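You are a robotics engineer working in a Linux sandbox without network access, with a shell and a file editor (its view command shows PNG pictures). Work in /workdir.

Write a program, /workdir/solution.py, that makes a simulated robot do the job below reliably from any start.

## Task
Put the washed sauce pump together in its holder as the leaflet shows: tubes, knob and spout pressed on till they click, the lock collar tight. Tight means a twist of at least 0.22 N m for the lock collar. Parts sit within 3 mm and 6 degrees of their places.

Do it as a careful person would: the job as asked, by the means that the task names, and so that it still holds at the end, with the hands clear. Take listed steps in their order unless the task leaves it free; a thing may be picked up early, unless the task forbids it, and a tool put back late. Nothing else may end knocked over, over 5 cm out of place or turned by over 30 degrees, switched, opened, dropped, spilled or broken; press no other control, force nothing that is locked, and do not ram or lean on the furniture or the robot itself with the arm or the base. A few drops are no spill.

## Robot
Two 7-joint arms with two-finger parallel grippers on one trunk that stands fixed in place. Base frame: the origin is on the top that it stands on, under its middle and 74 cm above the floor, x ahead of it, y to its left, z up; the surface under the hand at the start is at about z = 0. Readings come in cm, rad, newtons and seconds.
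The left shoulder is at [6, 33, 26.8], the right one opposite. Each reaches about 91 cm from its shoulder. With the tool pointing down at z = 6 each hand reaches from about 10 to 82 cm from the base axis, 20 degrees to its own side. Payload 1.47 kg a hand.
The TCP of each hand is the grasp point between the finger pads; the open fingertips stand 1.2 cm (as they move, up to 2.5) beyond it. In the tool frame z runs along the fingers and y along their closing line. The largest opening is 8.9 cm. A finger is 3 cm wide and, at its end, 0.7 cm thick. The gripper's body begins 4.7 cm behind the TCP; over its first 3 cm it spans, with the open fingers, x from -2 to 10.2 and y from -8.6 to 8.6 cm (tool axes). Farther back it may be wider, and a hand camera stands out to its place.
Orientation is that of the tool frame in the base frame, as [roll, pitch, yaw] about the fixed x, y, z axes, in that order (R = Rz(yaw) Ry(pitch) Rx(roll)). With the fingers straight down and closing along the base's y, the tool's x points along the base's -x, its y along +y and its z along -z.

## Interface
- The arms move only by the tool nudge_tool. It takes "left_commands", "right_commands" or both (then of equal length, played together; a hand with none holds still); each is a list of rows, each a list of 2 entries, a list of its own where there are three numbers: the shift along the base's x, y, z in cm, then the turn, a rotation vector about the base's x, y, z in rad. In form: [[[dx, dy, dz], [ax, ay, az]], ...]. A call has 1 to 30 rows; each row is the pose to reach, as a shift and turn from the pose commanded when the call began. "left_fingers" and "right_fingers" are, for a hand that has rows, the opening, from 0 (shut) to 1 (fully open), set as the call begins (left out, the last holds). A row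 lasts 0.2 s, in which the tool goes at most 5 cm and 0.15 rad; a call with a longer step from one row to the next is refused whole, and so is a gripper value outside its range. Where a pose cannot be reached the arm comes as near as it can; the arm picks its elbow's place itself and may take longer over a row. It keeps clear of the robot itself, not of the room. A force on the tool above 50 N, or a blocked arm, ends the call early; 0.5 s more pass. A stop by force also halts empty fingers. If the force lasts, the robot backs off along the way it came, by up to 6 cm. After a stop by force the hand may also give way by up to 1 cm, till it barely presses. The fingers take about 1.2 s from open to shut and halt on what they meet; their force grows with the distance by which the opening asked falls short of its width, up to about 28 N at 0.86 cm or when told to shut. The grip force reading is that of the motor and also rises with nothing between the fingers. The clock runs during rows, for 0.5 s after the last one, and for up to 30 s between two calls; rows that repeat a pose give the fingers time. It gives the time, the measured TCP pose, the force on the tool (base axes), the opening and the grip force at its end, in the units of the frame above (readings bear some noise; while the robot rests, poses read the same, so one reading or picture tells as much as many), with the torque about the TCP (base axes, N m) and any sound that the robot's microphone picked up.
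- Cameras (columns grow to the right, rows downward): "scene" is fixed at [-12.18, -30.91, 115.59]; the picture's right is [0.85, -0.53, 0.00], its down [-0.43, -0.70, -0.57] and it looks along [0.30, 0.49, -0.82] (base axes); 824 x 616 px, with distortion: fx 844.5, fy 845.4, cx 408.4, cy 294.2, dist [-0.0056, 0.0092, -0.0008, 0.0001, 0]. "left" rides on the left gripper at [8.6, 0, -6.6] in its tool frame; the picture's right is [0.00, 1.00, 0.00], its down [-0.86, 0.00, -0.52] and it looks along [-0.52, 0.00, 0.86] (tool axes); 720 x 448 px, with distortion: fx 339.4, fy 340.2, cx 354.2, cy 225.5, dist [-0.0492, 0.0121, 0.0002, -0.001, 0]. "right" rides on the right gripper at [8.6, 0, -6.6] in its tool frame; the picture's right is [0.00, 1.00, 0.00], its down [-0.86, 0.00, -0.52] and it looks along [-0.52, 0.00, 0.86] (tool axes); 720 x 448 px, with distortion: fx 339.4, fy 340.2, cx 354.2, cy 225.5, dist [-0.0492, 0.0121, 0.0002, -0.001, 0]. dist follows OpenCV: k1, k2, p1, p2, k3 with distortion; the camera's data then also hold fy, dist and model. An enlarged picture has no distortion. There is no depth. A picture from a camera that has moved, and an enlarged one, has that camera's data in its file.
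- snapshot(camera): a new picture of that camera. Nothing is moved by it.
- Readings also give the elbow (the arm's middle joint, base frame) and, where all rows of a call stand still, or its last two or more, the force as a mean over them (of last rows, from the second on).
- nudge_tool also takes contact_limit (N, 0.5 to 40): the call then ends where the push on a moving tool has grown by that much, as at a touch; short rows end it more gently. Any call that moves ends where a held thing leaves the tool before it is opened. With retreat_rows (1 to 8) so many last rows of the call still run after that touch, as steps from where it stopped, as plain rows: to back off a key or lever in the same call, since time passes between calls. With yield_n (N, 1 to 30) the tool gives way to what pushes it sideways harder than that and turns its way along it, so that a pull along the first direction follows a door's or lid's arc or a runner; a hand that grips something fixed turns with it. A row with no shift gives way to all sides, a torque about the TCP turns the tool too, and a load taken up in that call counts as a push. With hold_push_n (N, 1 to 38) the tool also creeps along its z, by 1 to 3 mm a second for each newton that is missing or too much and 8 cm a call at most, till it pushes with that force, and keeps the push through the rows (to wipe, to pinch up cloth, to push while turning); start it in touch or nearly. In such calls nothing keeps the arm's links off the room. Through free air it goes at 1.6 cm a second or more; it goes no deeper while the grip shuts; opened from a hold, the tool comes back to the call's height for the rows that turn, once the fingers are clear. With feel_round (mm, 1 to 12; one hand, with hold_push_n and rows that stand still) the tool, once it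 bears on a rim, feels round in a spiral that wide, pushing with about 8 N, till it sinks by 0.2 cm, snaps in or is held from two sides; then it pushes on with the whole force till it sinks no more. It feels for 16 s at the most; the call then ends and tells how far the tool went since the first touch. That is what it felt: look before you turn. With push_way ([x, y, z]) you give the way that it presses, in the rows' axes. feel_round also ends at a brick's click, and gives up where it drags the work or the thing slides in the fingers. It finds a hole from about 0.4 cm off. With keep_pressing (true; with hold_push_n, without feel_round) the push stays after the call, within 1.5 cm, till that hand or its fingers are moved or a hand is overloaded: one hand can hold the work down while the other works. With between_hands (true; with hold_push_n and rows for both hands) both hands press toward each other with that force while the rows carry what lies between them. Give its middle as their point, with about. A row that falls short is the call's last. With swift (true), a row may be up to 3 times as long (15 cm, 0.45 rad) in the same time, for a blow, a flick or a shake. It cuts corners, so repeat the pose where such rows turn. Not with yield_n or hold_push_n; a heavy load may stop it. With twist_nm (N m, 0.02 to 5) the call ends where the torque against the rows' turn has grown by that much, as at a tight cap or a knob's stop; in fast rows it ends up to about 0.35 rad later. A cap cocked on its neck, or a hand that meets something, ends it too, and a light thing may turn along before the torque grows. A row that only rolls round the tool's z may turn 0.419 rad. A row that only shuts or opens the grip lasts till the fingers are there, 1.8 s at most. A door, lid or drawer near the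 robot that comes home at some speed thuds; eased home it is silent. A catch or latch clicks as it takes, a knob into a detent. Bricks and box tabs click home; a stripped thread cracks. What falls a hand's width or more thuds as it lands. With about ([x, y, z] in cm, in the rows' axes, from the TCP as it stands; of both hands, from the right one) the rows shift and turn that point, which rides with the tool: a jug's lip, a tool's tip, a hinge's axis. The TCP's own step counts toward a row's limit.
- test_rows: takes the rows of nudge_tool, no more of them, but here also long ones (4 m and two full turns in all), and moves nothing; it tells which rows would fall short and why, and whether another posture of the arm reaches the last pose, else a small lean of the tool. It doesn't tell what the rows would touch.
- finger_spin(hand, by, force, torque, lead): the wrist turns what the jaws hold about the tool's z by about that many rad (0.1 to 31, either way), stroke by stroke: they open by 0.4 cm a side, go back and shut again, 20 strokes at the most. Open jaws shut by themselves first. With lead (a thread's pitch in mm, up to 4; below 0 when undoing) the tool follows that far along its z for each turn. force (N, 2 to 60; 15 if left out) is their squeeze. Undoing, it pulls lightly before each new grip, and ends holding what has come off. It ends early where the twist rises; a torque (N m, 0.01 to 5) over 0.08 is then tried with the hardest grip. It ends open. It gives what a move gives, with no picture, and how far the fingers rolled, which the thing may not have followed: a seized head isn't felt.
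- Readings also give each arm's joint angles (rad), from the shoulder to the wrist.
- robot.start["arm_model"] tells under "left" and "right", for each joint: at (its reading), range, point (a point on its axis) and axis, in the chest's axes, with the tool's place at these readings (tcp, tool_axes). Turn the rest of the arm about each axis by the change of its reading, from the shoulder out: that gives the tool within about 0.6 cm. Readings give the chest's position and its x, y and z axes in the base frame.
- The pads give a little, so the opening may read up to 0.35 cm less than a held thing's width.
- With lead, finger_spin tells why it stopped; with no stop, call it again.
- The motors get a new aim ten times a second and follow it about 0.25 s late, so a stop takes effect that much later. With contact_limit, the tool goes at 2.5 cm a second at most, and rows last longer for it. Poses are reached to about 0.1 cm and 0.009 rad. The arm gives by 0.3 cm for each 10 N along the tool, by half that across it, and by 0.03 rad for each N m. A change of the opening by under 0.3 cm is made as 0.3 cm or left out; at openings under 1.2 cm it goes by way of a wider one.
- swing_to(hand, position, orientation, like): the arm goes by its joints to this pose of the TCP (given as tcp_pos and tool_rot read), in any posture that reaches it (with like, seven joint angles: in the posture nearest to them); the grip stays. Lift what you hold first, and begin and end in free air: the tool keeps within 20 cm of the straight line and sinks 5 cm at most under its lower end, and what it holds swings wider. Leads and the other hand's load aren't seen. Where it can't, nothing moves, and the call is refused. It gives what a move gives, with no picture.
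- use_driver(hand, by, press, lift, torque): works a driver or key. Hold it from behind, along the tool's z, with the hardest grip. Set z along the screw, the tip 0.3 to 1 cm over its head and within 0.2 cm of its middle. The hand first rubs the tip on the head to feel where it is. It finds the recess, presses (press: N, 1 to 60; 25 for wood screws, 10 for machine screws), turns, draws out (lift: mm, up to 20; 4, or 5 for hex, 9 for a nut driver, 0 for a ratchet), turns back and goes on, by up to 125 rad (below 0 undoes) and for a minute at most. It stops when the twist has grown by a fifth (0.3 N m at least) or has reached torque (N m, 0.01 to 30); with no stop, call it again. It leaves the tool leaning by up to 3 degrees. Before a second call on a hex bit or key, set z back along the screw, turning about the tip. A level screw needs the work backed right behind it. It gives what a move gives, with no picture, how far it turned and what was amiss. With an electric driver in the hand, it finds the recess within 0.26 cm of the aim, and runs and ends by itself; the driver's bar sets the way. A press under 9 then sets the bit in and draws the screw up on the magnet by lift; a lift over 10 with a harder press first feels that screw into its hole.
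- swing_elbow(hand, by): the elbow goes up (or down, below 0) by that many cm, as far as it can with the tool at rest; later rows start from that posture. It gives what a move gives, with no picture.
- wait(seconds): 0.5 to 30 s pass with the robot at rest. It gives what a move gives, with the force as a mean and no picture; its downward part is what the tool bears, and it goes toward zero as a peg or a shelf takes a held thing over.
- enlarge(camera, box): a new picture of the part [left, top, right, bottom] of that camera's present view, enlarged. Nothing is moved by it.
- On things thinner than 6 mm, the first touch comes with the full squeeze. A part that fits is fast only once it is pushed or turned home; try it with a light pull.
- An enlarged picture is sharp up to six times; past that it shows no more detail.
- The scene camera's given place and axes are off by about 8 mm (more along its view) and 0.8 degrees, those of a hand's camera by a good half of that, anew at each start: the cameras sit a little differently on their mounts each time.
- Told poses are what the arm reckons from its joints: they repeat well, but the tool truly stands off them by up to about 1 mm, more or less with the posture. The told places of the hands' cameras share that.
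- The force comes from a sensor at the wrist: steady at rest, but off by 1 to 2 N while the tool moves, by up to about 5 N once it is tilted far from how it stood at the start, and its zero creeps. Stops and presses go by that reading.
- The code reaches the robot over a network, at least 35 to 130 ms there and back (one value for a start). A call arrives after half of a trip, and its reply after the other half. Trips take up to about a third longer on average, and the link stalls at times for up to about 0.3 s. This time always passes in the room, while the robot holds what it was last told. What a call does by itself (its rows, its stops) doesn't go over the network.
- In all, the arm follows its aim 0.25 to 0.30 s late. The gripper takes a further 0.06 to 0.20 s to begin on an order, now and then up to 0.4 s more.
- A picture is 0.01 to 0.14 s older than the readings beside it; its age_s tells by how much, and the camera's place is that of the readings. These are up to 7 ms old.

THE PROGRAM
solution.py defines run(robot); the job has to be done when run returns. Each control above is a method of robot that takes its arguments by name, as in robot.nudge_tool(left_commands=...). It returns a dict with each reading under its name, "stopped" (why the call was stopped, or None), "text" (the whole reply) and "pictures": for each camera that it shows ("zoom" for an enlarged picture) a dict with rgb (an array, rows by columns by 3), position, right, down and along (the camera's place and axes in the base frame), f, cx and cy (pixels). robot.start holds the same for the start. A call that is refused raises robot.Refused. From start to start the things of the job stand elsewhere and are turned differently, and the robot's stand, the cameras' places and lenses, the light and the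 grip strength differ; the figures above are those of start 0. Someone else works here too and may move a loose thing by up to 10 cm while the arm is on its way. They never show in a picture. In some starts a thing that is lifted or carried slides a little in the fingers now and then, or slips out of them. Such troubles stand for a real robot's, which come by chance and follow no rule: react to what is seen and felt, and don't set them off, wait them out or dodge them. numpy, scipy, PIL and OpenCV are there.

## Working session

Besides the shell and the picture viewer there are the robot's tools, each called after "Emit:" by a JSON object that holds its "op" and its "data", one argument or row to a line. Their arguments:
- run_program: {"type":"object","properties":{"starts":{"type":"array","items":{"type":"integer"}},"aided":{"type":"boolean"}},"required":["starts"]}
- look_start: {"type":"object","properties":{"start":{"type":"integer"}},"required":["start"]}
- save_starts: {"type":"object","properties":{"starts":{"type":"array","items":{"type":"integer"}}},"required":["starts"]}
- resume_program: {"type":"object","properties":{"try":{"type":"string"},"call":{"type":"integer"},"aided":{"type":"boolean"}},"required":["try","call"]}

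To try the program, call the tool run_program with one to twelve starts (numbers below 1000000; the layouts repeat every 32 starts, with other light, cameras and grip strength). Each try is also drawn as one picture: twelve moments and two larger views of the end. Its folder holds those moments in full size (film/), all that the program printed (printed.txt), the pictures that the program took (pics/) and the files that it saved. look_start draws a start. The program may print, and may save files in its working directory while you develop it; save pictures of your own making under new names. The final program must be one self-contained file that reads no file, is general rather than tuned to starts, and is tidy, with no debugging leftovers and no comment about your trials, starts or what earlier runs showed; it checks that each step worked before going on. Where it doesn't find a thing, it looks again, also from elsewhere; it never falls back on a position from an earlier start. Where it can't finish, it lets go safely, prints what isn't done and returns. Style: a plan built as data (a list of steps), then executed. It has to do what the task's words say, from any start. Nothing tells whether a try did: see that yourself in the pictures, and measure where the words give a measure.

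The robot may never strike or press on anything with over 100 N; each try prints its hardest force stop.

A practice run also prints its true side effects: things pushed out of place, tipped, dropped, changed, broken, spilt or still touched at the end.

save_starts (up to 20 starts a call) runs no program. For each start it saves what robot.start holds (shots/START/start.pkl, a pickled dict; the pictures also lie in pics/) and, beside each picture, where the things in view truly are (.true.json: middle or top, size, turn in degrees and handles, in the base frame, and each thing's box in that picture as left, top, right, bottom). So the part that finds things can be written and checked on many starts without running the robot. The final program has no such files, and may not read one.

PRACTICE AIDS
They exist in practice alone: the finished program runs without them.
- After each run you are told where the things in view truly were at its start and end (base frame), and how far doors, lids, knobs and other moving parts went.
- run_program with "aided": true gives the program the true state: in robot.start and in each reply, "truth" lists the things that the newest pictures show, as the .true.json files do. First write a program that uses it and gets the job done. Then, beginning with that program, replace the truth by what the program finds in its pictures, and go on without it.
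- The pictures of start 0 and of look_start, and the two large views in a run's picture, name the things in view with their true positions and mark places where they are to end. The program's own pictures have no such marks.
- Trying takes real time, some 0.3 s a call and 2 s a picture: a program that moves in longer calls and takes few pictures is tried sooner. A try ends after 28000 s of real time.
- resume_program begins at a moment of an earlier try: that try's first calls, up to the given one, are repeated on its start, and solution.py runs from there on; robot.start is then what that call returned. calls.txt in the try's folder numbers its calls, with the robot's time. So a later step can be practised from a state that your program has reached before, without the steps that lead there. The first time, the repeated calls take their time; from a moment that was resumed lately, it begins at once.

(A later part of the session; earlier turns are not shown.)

```bash
cd /workdir; cat src/c_arm.py
```

```text
# ---------------------------------------------------------------- the arms

WIDEST = 8.9
SINK = 5.0          # how far a swing may dip
# Balls round the links of the left arm stretched upward: link, x, y, z from the shoulder, radius.
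LINK_BALLS = np.array([
    (0, 0, 0, -27, 6.3), (0, 0, 0, -21, 5), (0, 0, 0, -16, 4.8), (1, 0, 0, -10, 4.8), (1, 0, 0, -5, 4.8),
    (1, 0, 0, 0, 5), (2, 0, -8.5, 0, 5), (2, 0, -8.5, 6, 4.4), (2, 0, -5, 12, 4.6), (2, 0, 0, 16, 5),
    (3, 1, 0, 22, 5), (3, 5.2, 0, 29.3, 5), (4, 5.2, 8, 29.3, 4.8), (4, 1, 7, 35, 4.4), (4, -2.5, 0, 41, 4.4),
    (5, -2.5, 0, 47, 4.2), (5, -2.5, 4.5, 53, 3.5), (5, -2.5, 7, 58, 3), (5, -2.5, 6.5, 63.5, 3.8),
    (6, -2.5, 0, 63.5, 4.2), (6, -10.1, 0, 64, 4.2), (6, -10.1, 0, 70, 4)])
# Balls round the gripper: x, y, z in the tool frame, radius.
HAND_BALLS = np.array([(0, 0, -14, 4.2), (0, -2, -8.5, 3.4), (0, 2, -8.5, 3.4), (8.8, 0, -8.5, 2.6),
                       (6, 0, -12, 1.8), (-4.5, 0, -10, 2), (0, -5.5, -5.5, 2), (0, 5.5, -5.5, 2),
                       (0, -2, -1, 1.7), (0, 2, -1, 1.7)])
HAND_BODY = (Block((-2.2, -5.1, -8), (2.8, 5.1, -4.7)), Block((-3.8, -5.1, -18), (3.8, 5.1, -8)),
             Block((-5.8, -1.9, -12.2), (-3.3, 1.9, -8.1)), Block((3, -1.5, -13.8), (10, 1.5, -10)),
             Block((6.9, -2.3, -10.5), (10.8, 2.3, -5.8)))


def tip(width):
    """How far the fingertips stand beyond the TCP at this opening."""
    return np.sqrt(5.5 ** 2 - (width / 2 - 0.9) ** 2) - 3.0


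def finger_blocks(width):
    """The fingers' plates and ribs at an opening, and the knuckles and links behind them."""
    y, z = width / 2, tip(width)
    near = [(1.6, y + 0.7, z - 4.3, z), (0.8, y + 1.4, z - 4.3, z - 1.1)]
    far = [(1.5, y + 2.1, z - 5.8, z - 4.3), (1.4, 5.3 + 0.39 * width, -8, -3.4)]
    return [[Block((-x, side * y, back), (x, side * out, front)) for x, out, back, front in group for side in (-1, 1)]
            for group in (near, far)]


class Hand:
    """Points of the gripper at an opening, and of what it holds, in the tool frame."""

    def __init__(self, width, load=np.zeros((0, 3))):
        near, far = finger_blocks(width)
        self.fingers = np.concatenate([block.skin(0.45)[:, 0] for block in near])
        self.body = np.concatenate([block.skin(1.4)[:, 0] for block in (*far, *HAND_BODY)])
        self.bulk = np.concatenate([self.body, load] + [block.skin(1.4)[:, 0] for block in near])

    def clears(self, relief, tools, margin):
        """For each tool pose, whether the gripper can come straight down to it with this margin."""
        fits = relief.gap(apply(tools, self.fingers), margin) > 0.14
        fits[fits] = relief.gap(apply(tools[fits], self.body), margin + 0.6) > 0.4 + margin / 2
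        return fits


class Arm:
    """One arm: its kinematics, its readings and its moves."""

    def __init__(self, rig, side):
        self.rig, self.side = rig, side
        model, chest = rig.readings["arm_model"][side], np.array(rig.readings["chest position"])
        self.at, (self.lowest, self.highest) = np.array(model["at"]), np.array(model["range"]).T
        self.pivots, self.axes = np.array(model["point"]) + chest, unit(model["axis"])
        self.crosses = np.cross(np.eye(3), self.axes[:, None])
        self.tcp = pose(model["tcp"] + chest, Rotation.from_matrix(np.transpose(model["tool_axes"])).as_matrix())
        self.shoulder = self.pivots[0]
        self.sign = np.sign(self.shoulder[1])
        link = LINK_BALLS[:, 0].astype(int)
        stretched = inverse(self.frames(np.zeros((1, 7)))[0, link])
        centres = apply(stretched, (self.shoulder + LINK_BALLS[:, 1:4] * [1, self.sign, 1])[:, None])[:, 0]
        self.centres = np.r_[centres, apply(self.tcp, HAND_BALLS[:, :3])]
        self.link, self.radii = np.r_[link, [8] * len(HAND_BALLS)], np.r_[LINK_BALLS[:, 4], HAND_BALLS[:, 3]]
        self.pairs = np.nonzero(self.link[:, None] + 3 <= self.link)
        self.aim = self.tool        # the pose last commanded
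        self.load = None            # the thing held, with its pose in the tool frame

    # -- readings

    def read(self, name):
        return np.array(self.rig.readings[f"{self.side}_{name}"])

    @property
    def tool(self):
        return pose(self.read("tcp_pos"), Rotation.from_euler("xyz", self.read("tool_rot")).as_matrix())

    @property
    def joints(self):
        return self.read("joint angles")

    @property
    def width(self):
        return float(self.read("grip_width"))

    @property
    def hand(self):
        return Hand(self.width, self.load.points(1.0)) if self.load else Hand(self.width)

    # -- kinematics

    def frames(self, q):
        """For postures (n, 7), how the base and each link have moved from the model's posture."""
        angle = (q - self.at)[..., None, None]
        R = np.eye(3) + np.sin(angle) * self.crosses + (1 - np.cos(angle)) * (self.crosses @ self.crosses)
        moves = pose(self.pivots - (R @ self.pivots[..., None])[..., 0], R)
        frames = np.tile(np.eye(4), (len(q), 8, 1, 1))
        for j in range(7):
            frames[:, j + 1] = frames[:, j] @ moves[:, j]
        return frames

    def solve(self, goals, q, rounds):
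        """Postures near q for tool poses, and whether they reach them."""
        for _ in range(rounds):
            frames = self.frames(q)
            tool, R = frames[:, 7] @ self.tcp, frames[:, :7, :3, :3]
            axes = (R @ self.axes[..., None])[..., 0]
            pivots = (R @ self.pivots[..., None])[..., 0] + frames[:, :7, :3, 3]
            error = np.c_[(goals[..., :3, 3] - tool[:, :3, 3]) / 30, turn_between(tool, goals)]
            J = np.concatenate([np.cross(axes, tool[:, None, :3, 3] - pivots) / 30, axes], 2)
            change = (J @ np.linalg.solve(np.swapaxes(J, 1, 2) @ J + 5e-4 * np.eye(6), error[..., None]))[..., 0]
            change /= np.maximum(1, np.abs(change).max(1, keepdims=True) / 0.6)
            q = np.clip(q + change, self.lowest + 0.06, self.highest - 0.06)
        return q, np.linalg.norm(error, axis=1) < 5e-3

    def balls(self, q):
        frames = self.frames(q)[:, np.minimum(self.link, 7)]
        return (frames[..., :3, :3] @ self.centres[..., None])[..., 0] + frames[..., :3, 3]

    def room(self, q, relief):
        """For postures, the least distance of the arm from itself, the rest of the robot and the things."""
        balls, (i, j) = self.balls(q), self.pairs
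        own = np.linalg.norm(balls[:, i] - balls[:, j], axis=2) - self.radii[i] - self.radii[j]
        others, radii = self.rig.balls_beside(self)
        beside = np.linalg.norm(balls[:, 6:, None] - others, axis=3) - self.radii[6:, None] - radii
        links = (self.link > 1) & (self.link < 8)
        above = balls[:, links, 2] - self.radii[links] - relief.top(balls[:, links], 6.0)
        return np.minimum.reduce([own.min(1), beside.min((1, 2)), above.min(1)])

    def postures(self, goals, relief):
        """For each tool pose, the postures that reach it freely with their costs, the best first."""
        toward = -self.sign * azimuth(goals[:, :3, 3] - self.shoulder)
        plain = [(0, -0.3, 0, 2.0, 0, 1.4, roll) for roll in (-2, 0, 2)]
        scattered = np.random.default_rng(0).uniform([-2, -1.6, -2.2, 1.2, -3, -1.4, -2.6],
                                                     [2, 1.2, 2.2, 2.9, 3, 2.4, 2.6], (28, 7))
        seeds = np.r_[plain, scattered] + np.outer(toward, np.eye(7)[0])[:, None]
        seeds = np.concatenate([seeds, np.tile(self.joints, (len(goals), 1, 1))], 1)
        q, good = self.solve(np.repeat(goals, seeds.shape[1], 0), seeds.reshape(-1, 7), 22)
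        room = np.full(len(q), -1.0)
        room[good] = self.room(q[good], relief)
        slack = np.minimum(q - self.lowest, self.highest - q)
        cost = (0.6 * (4 - room).clip(0) + 4 * (0.4 - slack).clip(0).sum(1) + 3 * (0.4 - np.abs(q[:, 5])).clip(0)
                + 0.05 * (45 - self.balls(q)[:, 11, 2]).clip(0) + 0.15 * np.abs(q[:, [2, 4]]).sum(1))
        cost[room < 0.8] = np.inf
        return [[(c[k], p[k]) for k in np.argsort(c) if c[k] < np.inf]
                for c, p in zip(cost.reshape(len(goals), -1), q.reshape(len(goals), -1, 7))]

    def follow(self, path, q, relief):
        """The posture in which the arm would end a path of tool poses, or None if it cannot follow."""
        passed = [q]
        for goal in path:
            q, good = self.solve(goal[None], passed[-1][None], 4)
            if not good[0] or np.abs(q[0] - passed[-1]).max() > 0.7:
                return None
            passed.append(q[0])
        return passed[-1] if self.room(np.array(passed[1:]), relief).min() > 0.5 else None

    # -- paths

    def line(self, start, *ends):
        """Tool poses a row apart along straight lines."""
        path = []
        for end in ends:
            shift, turn = end[:3, 3] - start[:3, 3], turn_between(start, end)
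            parts = steps(0, 1, 1 / max(np.linalg.norm(shift) / 3.5, np.linalg.norm(turn) / 0.13, 1))[1:, None]
            path.extend(pose(start[:3, 3] + parts * shift, rotation(parts * turn) @ start[:3, :3]))
            start = end
        return path

    def arc(self, start, end, laps):
        """Tool poses round the shoulder from start to end, the wrist making so many more laps."""
        ends = []
        for T in (start, end):
            out, tilt = T[:3, 3] - self.shoulder, tipping(-UP, T[:3, 2])
            yaw = azimuth(rotation(-tilt) @ T[:3, 0])
            ends.append(np.r_[np.hypot(*out[:2]), azimuth(out), T[2, 3], yaw - azimuth(out),
                              spin(-azimuth(out)) @ tilt])
        change = ends[1] - ends[0]
        change[3] = wrap(change[3]) + 2 * np.pi * laps
        rows = max(np.linalg.norm([change[0], change[1] * max(ends[0][0], ends[1][0]), change[2]]) / 3.5,
                   (np.hypot(change[1] + change[3], np.linalg.norm(change[4:]))
                    + abs(change[1]) * max(np.linalg.norm(e[4:]) for e in ends)) / 0.13, 1)
        k = ends[0] + steps(0, 1, 1 / rows)[:, None] * change
        places = self.shoulder * [1, 1, 0] + np.c_[k[:, 0] * np.cos(k[:, 1]), k[:, 0] * np.sin(k[:, 1]), k[:, 2]]
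        return pose(places, spin(k[:, 1]) @ rotation(k[:, 4:]) @ downward(k[:, 3]))

    def crossing(self, start, end, laps, hand, relief, floor):
        """A path up, over everything on the way and no lower than floor, and down again."""
        arc = self.arc(start, end, laps)
        points = apply(arc, hand.bulk)
        needed = arc[:, 2, 3] + np.maximum(2 - relief.gap(points, 2.6), floor - points[..., 2].min(1))
        rising, falling = np.maximum.accumulate(needed), np.maximum.accumulate(needed[::-1])[::-1]
        near = np.abs(np.arange(len(arc))[:, None] - np.arange(len(arc))).clip(1) - 1
        arc[:, 2, 3] = np.maximum(arc[:, 2, 3], (np.minimum(rising, falling) - 2.0 * near).max(1))
        return self.line(start, *arc, end)

    def ways_out(self, start, hand):
        """Paths from a pose to where a swing is safe."""
        lift = max(0, 23.5 + SINK - apply(start, hand.bulk)[:, 2].min())
        out = (start[:3, 3] - self.shoulder) * [1, 1, 0]
        inward = out * (np.clip(np.linalg.norm(out), 26, 55) / np.linalg.norm(out) - 1)
        yield self.line(start, shifted(start, lift * UP))
        yield self.line(start, shifted(start, lift / 2 * UP), shifted(start, lift * UP + inward))

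    # -- moves

    def rows(self, path):
        path = np.array(path)
        return np.stack([path[:, :3, 3] - self.aim[:3, 3], turn_between(self.aim, path)], 1).tolist()

    def can_run(self, path):
        path = path[::-1][::1 + (len(path) - 1) // 30][::-1]
        try:
            reply = self.rig.robot.test_rows(**{f"{self.side}_commands": self.rows(path)})
        except self.rig.robot.Refused:
            return False
        return "every row is in reach" in reply["text"]

    def run(self, path, width=None, **options):
        """Plays tool poses as rows; gives the last reply."""
        if width is not None:
            options[f"{self.side}_fingers"] = float(np.clip(width / WIDEST, 0, 1))
        for first in range(0, len(path), 30):
            part = path[first:first + 30]
            reply = self.rig.call("nudge_tool", **{f"{self.side}_commands": self.rows(part)}, **options)
            short = any("out of reach" in name for name in reply)
            if short or reply["stopped"]:
                self.aim = self.tool
                return {**reply, "stopped": reply["stopped"] or "out of reach"}
            self.aim = part[-1]
        return reply

    def move(self, *ends, **options):
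        return self.run(self.line(self.aim, *ends), **options)

    def travel(self, path):
        """Plays a path through free air."""
        stopped = self.run(path)["stopped"]
        self.check_load()
        if stopped:
            raise Trouble(f"the {self.side} arm was stopped: {stopped}")

    def check_load(self):
        if self.load and (self.width < 0.5 or self.read("grip_force") < 8):
            raise Trouble(f"the {self.load.kind} left the fingers")

    def fingers(self, width):
        self.run([self.aim], width)

    def settle(self, goal, point=np.zeros(3)):
        """Brings a point of the tool frame as closely as possible to where it lies at the goal."""
        for _ in range(3):
            error = (apply(goal, point[None]) - apply(self.tool, point[None]))[0]
            if np.linalg.norm(error[:2]) < 0.035 and abs(error[2]) < 0.08:
                break
            self.move(shifted(self.aim, 0.7 * error))
        self.aim = goal

    def go(self, goal, relief, then=(), floor=0.0):
        """Takes the tool to a pose from which it can go on through the poses `then`; False if it cannot."""
        hand, onward = self.hand, self.line(goal, *then)
        for laps in sorted((-1, 0, 1), key=abs):
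            path = self.crossing(self.aim, goal, laps, hand, relief, floor)
            if self.follow(path + onward, self.joints, relief) is not None and self.can_run(path + onward):
                self.travel(path)
                return True
        tried = []
        for _, q in self.postures(np.array([goal, *then][-1:]), relief)[0]:
            if len(tried) < 4 and all(np.abs(q - other).max() > 0.5 for other in tried):
                for way in self.ways_out(goal, hand):
                    above = self.follow(onward[::-1] + [goal] + way, q, relief)
                    if above is not None:
                        tried.append(q)
                        if self.swing(way[-1], above, relief):
                            path = self.line(self.aim, *way[::-1], goal)
                            if self.can_run(path + onward):
                                self.travel(path)
                                return True
                        break
        return False

    def swing(self, goal, q, relief):
        """Rises and goes by the joints to a posture; False if that is not safe or not possible."""
        hand = self.hand
        for way in self.ways_out(self.aim, hand):
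            start = self.follow(way, self.joints, relief)
            if start is None:
                continue
            tools = self.frames(np.linspace(start, q, 25))[:, 7] @ self.tcp
            if relief.gap(apply(tools, hand.bulk), 2.6).min() < 1.5 or not self.can_run(way):
                continue
            self.travel(way)
            try:
                reply = self.rig.call("swing_to", hand=self.side, position=goal[:3, 3].tolist(), like=q.tolist(),
                                      orientation=Rotation.from_matrix(goal[:3, :3]).as_euler("xyz").tolist())
            except self.rig.robot.Refused:
                return False
            self.aim = self.tool if reply["stopped"] else goal
            self.check_load()
            return not reply["stopped"]
        return False


class Rig:
    """The robot with its latest readings."""

    def __init__(self, robot):
        self.robot, self.readings = robot, dict(robot.start)
        self.pole = np.linspace((-6, 0, 10), robot.start["pictures"]["scene"]["position"], 30)
        self.left, self.right = Arm(self, "left"), Arm(self, "right")
        self.heard = []

    def call(self, name, **arguments):
        reply = getattr(self.robot, name)(**arguments)
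        self.readings.update(reply)
        self.heard.append(str(reply.get("heard") or ""))
        return reply

    def other(self, arm):
        return self.right if arm is self.left else self.left

    def balls_beside(self, arm):
        """Centres and radii of balls round the other arm and the scene camera's pole."""
        other = self.other(arm)
        return np.r_[other.balls(other.joints[None])[0], self.pole], np.r_[other.radii, [2.8] * len(self.pole)]
```

```bash
cd /workdir; cat src/f_handling.py dev/truthscene.py dev/mech.py
```

```text
# ---------------------------------------------------------------- taking and setting down

@dataclass
class Grip:
    """How a part is held: its width there, the point at the fingertips when it is built in,
    and the points that may lie between the pads when it is only moved."""
    width: float
    fitting: tuple
    anchors: tuple


GRIPS = {
    "ball": Grip(1.3, (0, 0.25), ((0, 0.65),)),
    "barrel": Grip(3.6, (0, 8.0), ((0, 9.2), (0, 5.0), (0, 4.0))),
    "tube": Grip(1.6, (0, 8.0), ((0, 9.8), (0, 5.0))),
    "spring": Grip(2.5, (0, 3.2), ((0, 3.3), (0, 2.25))),
    "plunger": Grip(1.0, (0, 7.2), ((0, 7.5), (0, 5.5), (0, 4.0))),
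    "cover": Grip(5.6, (2, 0.2), ((0, 0.6), (2, 0.6), (-2, 0.6), (4, 0.6), (-4, 0.6))),
    "collar": Grip(4.7, (0, 0.5), ((0, 1.1),)),
    "ring": Grip(2.6, (0, 0.25), ((0, 0.8),)),
    "knob": Grip(3.8, (0, 1.1), ((0, 2.0),)),
    "spout": Grip(2.8, (0, 0.9), ((0, 2.0),)),
}
# Where on the pad an anchor may lie (across, back from the tip), and what that costs.
PAD_SPOTS = ((0, 1.2, 0), (0, 0.7, 0.2), (0, 0.4, 0.4), (0.7, 0.7, 0.6), (-0.7, 0.7, 0.6), (0.8, 0.4, 1.0),
             (-0.8, 0.4, 1.0), (1.2, 0.3, 2.0), (-1.2, 0.3, 2.0))
# How far each finger opens, the margin round the gripper, and what that costs.
CLEARANCES = ((1.0, 1.2, 0), (0.9, 0.6, 0.4), (0.6, 0.4, 1.0), (0.35, 0.2, 2.5))
STEEPEST = np.radians(64)
ROUND = np.radians(np.arange(0, 360, 15))


def grasp_table(kind, fitting):
    """Tool poses in a part's frame and their costs."""
    grip, reach = GRIPS[kind], tip(GRIPS[kind].width)
    if fitting:
        yaws = ROUND[:1] if kind in ("cover", "spout") else ROUND
        return pose((grip.fitting[0], 0, grip.fitting[1] + reach), downward(yaws)), 0 * yaws
    yaws = ROUND[::12] if kind == "cover" else ROUND
    axes = (downward(yaws)[:, None] @ rotation(np.outer(ROUND, [0, 1, 0]))).reshape(-1, 3, 3)
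    ways = list(itertools.product(enumerate(grip.anchors), PAD_SPOTS))
    return (np.concatenate([pose((x, 0, z) - axes @ (across, 0, reach - back), axes)
                            for (_, (x, z)), (across, back, _) in ways]),
            np.repeat([0.1 * rank + cost for (rank, _), (*_, cost) in ways], len(axes)))


def levelled(part):
    """The pose of a round part spun about its own axis so that its y axis is level."""
    if part.kind == "ball":
        return pose(part.middle - part.shape.middle)
    if part.kind in ("cover", "spout"):
        return part.T
    axis = part.T[:3, 2]
    return pose(part.T[:3, 3], rotation(tipping(UP, axis)) @ spin(azimuth(axis) if lean(part.T) > 0.4 else 0.0))


class Handler:
    """Takes parts up and sets them down."""

    def __init__(self, scene):
        self.scene, self.rig = scene, scene.rig

    def clear_grasps(self, part, fitting, obstacles):
        """The grasps that the gripper has room for: cost, opening and tool pose in the part's frame."""
        part.T = levelled(part)
        grasps, costs = grasp_table(part.kind, fitting)
        tools, width = part.T @ grasps, GRIPS[part.kind].width
        tilt = np.pi - lean(tools)
        lowest = apply(tools, np.array([(x, y * width / 2, tip(width)) for x in (-1.6, 1.6) for y in (-1, 1)]))
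        keep = np.flatnonzero((tilt < (0.45 if fitting else STEEPEST)) & (lowest[..., 2].min(1) > 0.14)
                              & (np.abs(tools[:, 2, 1]) < 0.4))
        shut, own, others = Hand(width), Relief([part]), Relief(obstacles)
        keep = keep[shut.clears(others, tools[keep], 0.1)]
        keep = keep[part.shape.depth(apply(grasps[keep], shut.fingers)).max(1, initial=0) < 0.07]
        costs = costs + 1.5 * tilt + 6 * np.abs(tools[:, 2, 1])
        found = []
        for gap, margin, cost in CLEARANCES:
            hand = Hand(width + 2 * gap)
            fits = hand.clears(others, tools[keep], margin)
            fits[fits] = hand.clears(own, tools[keep[fits]], 0.2)
            found += [(costs[k] + cost, width + 2 * gap, grasps[k]) for k in keep[fits]]
            keep = keep[~fits]
        return sorted(found, key=lambda grasp: grasp[0])

    def reachable(self, arm, options, tools, relief):
        """Those of the options (cost first) whose tool pose the arm reaches, the cheapest first."""
        for first in range(0, min(len(options), 360), 24):
            postures = arm.postures(np.array(tools[first:first + 24]), relief)
            yield from sorted(((option[0] + 0.5 * found[0][0], *option[1:])
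                               for option, found in zip(options[first:], postures) if found), key=lambda o: o[0])

    def grasps(self, arm, part, fitting, obstacles):
        options = self.clear_grasps(part, fitting, obstacles)
        if not fitting:
            options = [(cost + 1.5 * np.pi - 1.5 * lean(self.resting(part) @ grasp), opening, grasp)
                       for cost, opening, grasp in options if self.can_rest(part, grasp)]
            options.sort(key=lambda option: option[0])
        return self.reachable(arm, options, [part.T @ option[2] for option in options], Relief(obstacles + [part]))

    def resting(self, part):
        """The pose in which to set a part down at the origin: upright, or on its side if it is upside down."""
        if lean(part.T) < 2.0:
            return pose()
        T = turned(part.T, unit(tipping(part.T[:3, 2], UP)) * (lean(part.T) - np.pi / 2), part.middle)
        return shifted(T, -part.middle * [1, 1, 0] - apply(T, part.shape.skin(0.5))[:, 2].min() * UP)

    def can_rest(self, part, grasp):
        tool, hand = self.resting(part) @ grasp, self.scene.shut_hand(part.kind)
        return (np.pi - lean(tool) < STEEPEST and apply(tool, hand.fingers)[:, 2].min() > 0.14
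                and apply(tool, hand.body)[:, 2].min() > 0.8)

    def free_places(self, arm, part, grasp):
        """Poses for a part at free spots of the table, where the arm can set it down with this grasp."""
        things = self.scene.things(without=part) + self.scene.finished_pump()
        relief, resting = Relief(things), self.resting(part)
        grid = np.stack(np.meshgrid(np.arange(-17, 17, 1.5), np.arange(-35, 31, 1.5), 0.0), -1).reshape(-1, 3)
        spots = apply(self.scene.station.T, grid) * [1, 1, 0]
        room = cKDTree(np.concatenate([thing.points(1.0)[:, :2] for thing in things])).query(spots[:, :2])[0]
        room -= np.linalg.norm(apply(resting, part.shape.skin(1.0) - part.shape.middle)[:, :2], axis=1).max()
        out = np.linalg.norm((spots - self.rig.left.shoulder)[:, :2], axis=1)
        costs = (0.5 * (6 - room).clip(0) + 0.3 * (np.abs(out - 39) - 13).clip(0)
                 + 0.15 * (15 - np.linalg.norm(grid, axis=1)).clip(0)
                 + 0.01 * np.linalg.norm(spots - part.middle, axis=1))
        chosen = []
        for k in np.argsort(costs):
            if room[k] > 1.8 and len(chosen) < 12 and all(np.linalg.norm(spots[k] - spots[j]) > 3.5 for j in chosen):
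                chosen.append(k)
        centred = shifted(resting, -apply(resting, part.shape.middle[None])[0] * [1, 1, 0])
        places = np.concatenate([pose(spots[k], spin(ROUND[::2])) @ centred for k in chosen] + [np.zeros((0, 4, 4))])
        fits = Hand(GRIPS[part.kind].width + 1.6).clears(relief, places @ grasp, 0.8)
        options = [(cost, place) for cost, place in zip(np.repeat(costs[chosen], 12)[fits], places[fits])]
        return (place for _, place in self.reachable(arm, options, places[fits] @ grasp, relief))

    def take(self, name, arm, fitting):
        """Takes a part up; False if this arm has no grasp for it."""
        scene = self.scene
        part, tries = scene.parts[name], 0
        relief = Relief(scene.things())
        for _, opening, grasp in self.grasps(arm, part, fitting, scene.things(without=part)):
            if not fitting and next(self.free_places(arm, part, grasp), None) is None:
                continue
            tool = part.T @ grasp
            lookout, above = self.lookout(tool, opening, relief), shifted(tool, 2.5 * UP)
            if abs(arm.width - opening) > 0.2:
                arm.fingers(opening)
            if arm.go(lookout, relief, then=[above, tool], floor=12.0):
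                break
            tries += 1
            if tries == 6:
                return False
        else:
            return False
        scene.last_look(arm, name)
        tool = part.T @ grasp
        above = shifted(tool, 2.5 * UP)
        if not arm.move(above, contact_limit=4)["stopped"]:
            arm.settle(above)
            arm.run(list(pose(steps(above[:3, 3], tool[:3, 3], 0.4)[1:], tool[:3, :3])), contact_limit=4)
        if arm.tool[2, 3] > tool[2, 3] + 0.25:
            arm.move(shifted(arm.aim, 6 * UP))
            raise Trouble(f"the fingers met something above the {name}")
        arm.fingers(0)
        if abs(arm.width - GRIPS[part.kind].width) > 0.3:
            width = arm.width
            arm.fingers(opening)
            arm.move(shifted(arm.aim, 6 * UP))
            raise Trouble(f"the fingers shut at {width:.1f} cm, not on the {name}")
        held = inverse(arm.tool) @ part.T
        held[:3, :3] = rotation([1, 0, 1] * turn_between(held, inverse(grasp))) @ held[:3, :3]
        held[1, 3] = inverse(grasp)[1, 3]
        arm.load = Thing(part.kind, held)
        del scene.parts[name]
        arm.travel(arm.line(arm.aim, shifted(arm.aim, 2.5 * UP)))
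        return True

    def lookout(self, tool, opening, relief):
        """A pose drawn back from a grasp, from which the hand's camera sees the part."""
        hand, above = Hand(opening), shifted(tool, 2.5 * UP)
        for rise in (0, 2, 4, 6):
            lookout = shifted(above, rise * UP - 4 * tool[:3, 2])
            way = pose(np.linspace(above[:3, 3], lookout[:3, 3], 8)[1:], tool[:3, :3])
            if hand.clears(relief, way, 0.2).all():
                return lookout
        return shifted(tool, 6.5 * UP)

    def let_go(self, arm, name, gap=0.7):
        """Opens the fingers and lifts them clear of the part."""
        part = Thing(arm.load.kind, arm.tool @ arm.load.T)
        arm.load = None
        arm.fingers(GRIPS[part.kind].width + 2 * gap)
        self.scene.parts[name] = part
        return part

    def set_down(self, name, arm):
        """Sets the part in the hand down on a free spot."""
        held = Thing(arm.load.kind, arm.tool @ arm.load.T)
        grasp, relief = inverse(arm.load.T), Relief(self.scene.things())
        for place in itertools.islice(self.free_places(arm, held, grasp), 6):
            tool = place @ grasp
            if arm.go(shifted(tool, 1.2 * UP), relief, then=[tool]):
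                break
        else:
            raise Trouble(f"there is no free place for the {name}")
        arm.run([shifted(tool, z * UP) for z in steps(1.0, -0.6, 0.2)], contact_limit=2.5)
        arm.check_load()
        part = self.let_go(arm, name, 0.8)
        part.T = place
        relief = Relief(self.scene.things())
        arm.move(shifted(arm.aim, 2.5 * UP), self.lookout(arm.aim, arm.width, relief))
        self.scene.last_look(arm, name)

    def move_aside(self, name, waiting=()):
        """Moves a part to a free spot and stands it up there, first moving what lies in its way."""
        scene = self.scene
        part = scene.parts[name]
        for arm in (self.rig.left, self.rig.right):
            if not scene.lying_on(part) and self.take(name, arm, False):
                return self.set_down(name, arm)
        loose = [other for other in scene.loose() if other != name and other not in waiting]
        loose.sort(key=lambda other: scene.distance(part, scene.parts[other]))
        blockers = scene.lying_on(part) or [other for other in loose[:2] if scene.distance(part, scene.parts[other]) < 6]
        if not blockers or blockers[0] in waiting:
            raise Trouble(f"no grasp was found for the {name}")
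        return self.move_aside(blockers[0], (*waiting, name))

    def is_handy(self, name):
        """Whether a part can be taken as it is built in, even beside the finished pump."""
        scene = self.scene
        part = scene.parts[name]
        if scene.lying_on(part) or scene.crowds_the_foot(part):
            return False
        grasps = self.grasps(self.rig.left, part, True, scene.things(without=part) + scene.finished_pump())
        return next(grasps, (np.inf,))[0] < 2.6

    def make_handy(self, name):
        for _ in range(5):
            if self.is_handy(name):
                return
            self.move_aside(name)
        raise Trouble(f"the {name} could not be laid ready")


# ======== dev: truth-based scene
import pickle,time
np.set_printoptions(precision=2,suppress=True,linewidth=170)
NAMES={'valve ball':'ball','return spring':'spring','plunger':'plunger','pump cover':'cover','portion ring':'ring','outlet tube':'tube','lock collar':'collar','red knob':'knob','swivel spout':'spout','pump barrel':'barrel','valve foot':'foot','sauce pump leaflet':'leaflet'}
def truth_pose(t,flip=False):
    k=NAMES[t['name']]; yaw=np.radians(t['yaw']); tilt=np.radians(t['tilt'])
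    if k in('barrel','plunger','spring','tube') and t['tilt']>30: R=spin(yaw+np.pi*flip)@rotation([0,tilt,0])
    elif k in('cover','spout'): R=spin(yaw)
    else: R=np.eye(3)
    T=pose(np.array(t['centre'])-R@SHAPES[k].middle,R)
    for lv in (0,0.8):
        if t['tilt']<3 and abs(T[2,3]-lv)<0.12: T[2,3]=lv
    return T
SEATS={'ball 1':(*BIG,2.65),'ball 2':(*SMALL,2.65),'barrel':(*BIG,2.6),'tube':(*SMALL,2.6),'spring':(*BIG,4.1),'plunger':(*BIG,8.6),'cover':(0,0,10.5),'collar':(*BIG,11.3),'ring 1':(*BIG,13.0),'ring 2':(*BIG,14.2),'knob':(*BIG,17.4),'spout':(*SMALL,13.1)}
class Scene:
    def __init__(s,rig): s.rig=rig; s.parts={}; s.built=set(); s.hands={}; s.pics=[]
    def things(s,without=None): return [s.station,s.foot,s.leaflet,Thing('mast',pose())]+[p for p in s.parts.values() if p is not without]
    def loose(s): return [n for n in s.parts if n not in s.built]
    def seat(s,name): return s.foot.T@pose(SEATS[name],spin(-np.pi/2))
    def finished_pump(s): return [Thing(n.split()[0],s.seat(n)) for n in SEATS]
    def shut_hand(s,kind):
        if kind not in s.hands: s.hands[kind]=Hand(GRIPS[kind].width)
        return s.hands[kind]
    def distance(s,a,b): return cKDTree(a.points(0.5)).query(b.points(0.5))[0].min()
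    def lying_on(s,part):
        own=Relief([part]); out=[]
        for n in s.loose():
            o=s.parts[n]
            if o is not part and np.linalg.norm(o.middle-part.middle)<o.shape.reach+part.shape.reach:
                p=o.points(0.3); h=own.top(p,0.1); over=h>0
                if over.sum()>3 and np.mean(p[over,2]-h[over])>0: out.append(n)
        return out
    def crowds_the_foot(s,part):
        p=np.abs(apply(inverse(s.foot.T),part.points(0.5)))
        return bool((((p[:,0]<7.5)&(p[:,1]<9)&(p[:,2]>3.8))|((p[:,0]<3)&(p[:,1]<5.5))).any())
    def load_truth(s,T,flip=False):
        for t in T:
            k=NAMES.get(t['name'])
            if k=='foot': s.foot=Thing('foot',pose((*t['centre'][:2],0))); s.station=Thing('station',s.foot.T.copy())
            elif k=='leaflet': s.leaflet=Thing('leaflet',pose((t['centre'][0]-9.65,t['centre'][1],0),spin(np.radians(t['yaw']+90) if abs(t['yaw']+90)<30 else 0.)))
            elif k:
                P=Thing(k,truth_pose(t,flip))
                if any(o.kind==k and np.linalg.norm(o.middle-P.middle)<0.5 for o in s.parts.values()): continue
                n=k if k not in('ball','ring') else k+(' 2' if k+' 1' in s.parts else ' 1')
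                s.parts[n]=P
    def snap(s,arm,tag,at=None,size=12):
        r=s.rig.call('snapshot',camera=arm.side) if at is None else None
        if at is not None:
            C=arm.tool@MOUNT; c=apply(inverse(C),at[None])[0]; u=339.4*c[:2]/c[2]+[354.2,225.5]; h=min(220,339.4*size/c[2]/2); u=np.clip(u,[1.6*h,h],[719-1.6*h,447-h])
            r=s.rig.call('enlarge',camera=arm.side,box=[int(x) for x in (u[0]-1.6*h,u[1]-h,u[0]+1.6*h,u[1]+h)])
        p=dict(list(r['pictures'].values())[0]); p['rgb']=cv2.imencode('.png',p['rgb'])[1]
        s.pics.append(dict(picture=p,tag=tag,side=arm.side,readings={k:v for k,v in s.rig.readings.items() if k not in('pictures','text','arm_model','truth')},truth=r.get('truth'),load=None if not arm.load else (arm.load.kind,arm.load.T)))
        pickle.dump(s.pics,open('pics.pkl','wb'))
        return r.get('truth') or []
    def last_look(s,arm,name):
        part=s.parts[name]; T=[t for t in s.snap(arm,'look '+name,part.middle,2*part.shape.reach+5) if NAMES.get(t['name'])==part.kind]
        T.sort(key=lambda t:np.linalg.norm(t['centre']-part.middle))
        log('  look',name,part.middle,T[:1] and (T[0]['centre'],T[0]['yaw'],T[0]['tilt']))
        if not T: raise Trouble('not seen')
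        d=np.array(T[0]['centre'])-part.middle; d[2]*=abs(d[2])>0.12; part.T=shifted(part.T,d)
        if np.linalg.norm(d)>0.8: part.T=truth_pose(T[0]); raise Trouble('moved')
MOUNT=pose((8.6,0,-6.6),Rotation.from_euler('xyz',(-31.1,0,90),degrees=True).as_matrix())
LOG=[]
def log(*a):
    with open('log.txt','a') as f: print(*a,file=f)
class Spy:
    def __init__(s,robot): s.r=robot; s.start=robot.start; s.Refused=robot.Refused; s.n=0
    def __getattr__(s,name):
        def f(**k):
            s.n+=1
            try: r=getattr(s.r,name)(**k)
            except s.r.Refused as e: log(s.n,name,'REFUSED',str(e)[:300]); raise
            h='right' if 'right_commands' in k or k.get('hand')=='right' else 'left'
            opt={a:(round(b,2) if isinstance(b,float) else b) for a,b in k.items() if 'commands' not in a and a not in('position','orientation','like','hand')}
            if h+'_tcp_pos' in r:
                extra={a:b for a,b in r.items() if a not in('stopped','text','t','truth','pictures','chest position','chest axes') and not a.startswith(('left_','right_')) and 'joints allow' not in a and 'so far' not in a and 'stopped in' not in a}
                log(s.n,f"t{r['t']}",name[:5],h[0],len(k.get(h+'_commands',())),opt or '','p',r[h+'_tcp_pos'],'r',r[h+'_tool_rot'],'F',r[h+'_force'],'M',r[h+'_wrist_torque'],'w',r[h+'_grip_width'],r[h+'_grip_force'],'q',np.array(r[h+'_joint angles']),(r['stopped'] or '')[:90],extra or '')
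            elif name=='test_rows':
                if 'every row' not in r['text']: log(s.n,'test',h,r['text'][:330].replace('\n',' '))
            else: log(s.n,name,opt)
            return r
        return f

SURVEY=[(-5.4,20,180),(-5.4,0,180),(-5.4,-20,180),(3,-10,-90),(16,-28,180),(13.4,-20,0),(-7,-20,0),(13.4,0,0),(3,18,90),(16,28,180),(13.4,20,0),(-7,20,0)]
def park(rig,sc):
    a=rig.right; rel=Relief([Thing('leaflet',pose((50,y,0))) for y in(-50,-10,30,70)])
    G=pose((12,-66,38),downward(np.pi/2))
    log('park',a.go(G,rel,floor=28))
def survey(rig,sc):
    T=list(rig.robot.start['truth'])
    tube=[t for t in T if t['name']=='outlet tube'][0]['centre']; S=np.array([tube[0]-14.5,tube[1]-16,0])
    rel=Relief([Thing('station',pose(S)),Thing('leaflet',pose(S+[21,0,0])),Thing('mast',pose())])
    park(rig,sc); a=rig.left; T=[]
    for x,y,yaw in SURVEY:
        ok=a.go(pose(S+[x,y,31],downward(np.radians(yaw))),rel,floor=27); log('survey',x,y,yaw,ok)
        T+=sc.snap(a,'survey')
    sc.load_truth([dict(name='sauce pump leaflet',centre=S+[31,0,0],yaw=-90)]+T+list(rig.robot.start['truth']),FLIP)
    log({n:p.middle for n,p in sc.parts.items()})
def tool_at(a,seat,dz): return shifted(seat,dz*UP)@inverse(a.load.T)
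def hover(sc,H,name,entry):
    a=sc.rig.left; H.make_handy(name); log('== take',name)
    assert H.take(name,a,True)
    sc.snap(a,'held '+name,apply(a.tool@a.load.T,a.load.shape.middle[None])[0],2*a.load.shape.reach+3)
    seat=sc.seat(name)
    R=downward(-np.pi/2)@a.load.T[:3,:3]; seat[:3,:3]=spin(azimuth(R[:,0])) if name not in('cover','spout') else seat[:3,:3]
    rel=Relief(sc.things())
    assert a.go(tool_at(a,seat,entry+3.5),rel,then=[tool_at(a,seat,0)])
    a.settle(tool_at(a,seat,entry+3.5))
    t=sc.snap(a,'over '+name,seat[:3,3]+(entry+2.5)*UP,10); t=[x for x in t if NAMES.get(x['name'])==a.load.kind]
    log('  held at',Thing(a.load.kind,a.tool@a.load.T).middle,[(x['centre'],x['yaw'],x['tilt']) for x in t])
    a.move(tool_at(a,seat,entry+0.4)); a.settle(tool_at(a,seat,entry+0.4),a.load.T[:3,3])
    return a,seat
def down(a,dz,limit=3,step=0.2):
    z0=a.aim; r=a.run([shifted(z0,-z*UP) for z in steps(0,dz,step)[1:]],contact_limit=limit); return r
def where(sc,a,name):
    t=sc.snap(a,'state '+name); log('  TRUTH',[(NAMES[x['name']],x['centre'],x['yaw'],x['tilt']) for x in t if x['name'] in NAMES and np.linalg.norm((x['centre']-sc.foot.T[:3,3])[:2])<7])
def press(a,n=14,d=0.2,limit=40):
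    for k in range(n):
        r=a.run([shifted(a.aim,-d*UP)]*3)
        if r['stopped'] or r.get('heard') or abs(r['left_force'][2])>limit: break
def done(sc,H,a,name,seat,gap=0.7,rise=7):
    p=H.let_go(a,name,gap); p.T=seat; sc.built.add(name); a.move(shifted(a.aim,rise*UP)); sc.snap(a,'done '+name,p.middle,12); where(sc,a,name)
FLIP=False
def early(sc,H):
    for n in('ball 1','ball 2'):
        a,seat=hover(sc,H,n,1.4); down(a,0.35); done(sc,H,a,n,seat,0.5)
    for n in('barrel','tube'):
        a,seat=hover(sc,H,n,1.5); down(a,2.2,4); press(a); a.move(shifted(a.tool,0.05*UP)); done(sc,H,a,n,seat)
    a,seat=hover(sc,H,'spring',8.4); down(a,3.4); done(sc,H,a,'spring',seat,0.5)
    a,seat=hover(sc,H,'plunger',3.9); down(a,4.6); done(sc,H,a,'plunger',seat)
    a,seat=hover(sc,H,'cover',8.1); down(a,4.1,step=0.4); a.settle(tool_at(a,seat,4.4),a.load.T[:3,3]); down(a,4.7); done(sc,H,a,'cover',seat,rise=10)
def run(robot):
    rig=Rig(Spy(robot)); sc=Scene(rig); H=Handler(sc)
    survey(rig,sc)
    b=sc.parts['barrel']
    if b.T[1,2]>0: b.T=truth_pose(dict(name='pump barrel',centre=b.middle,yaw=np.degrees(azimuth(b.T[:3,2]))+180,tilt=87))
    for n in SEATS: log('== handy',n); H.make_handy(n)
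    early(sc,H)
    a,seat=hover(sc,H,'collar',7.3); down(a,5,step=0.4); down(a,3.2); where(sc,a,'collar')
    pickle.dump((sc.parts,sc.built,sc.foot,sc.station,sc.leaflet,a.load),open('state.pkl','wb')) if 0 else None
    a.run([a.aim]*2)
```

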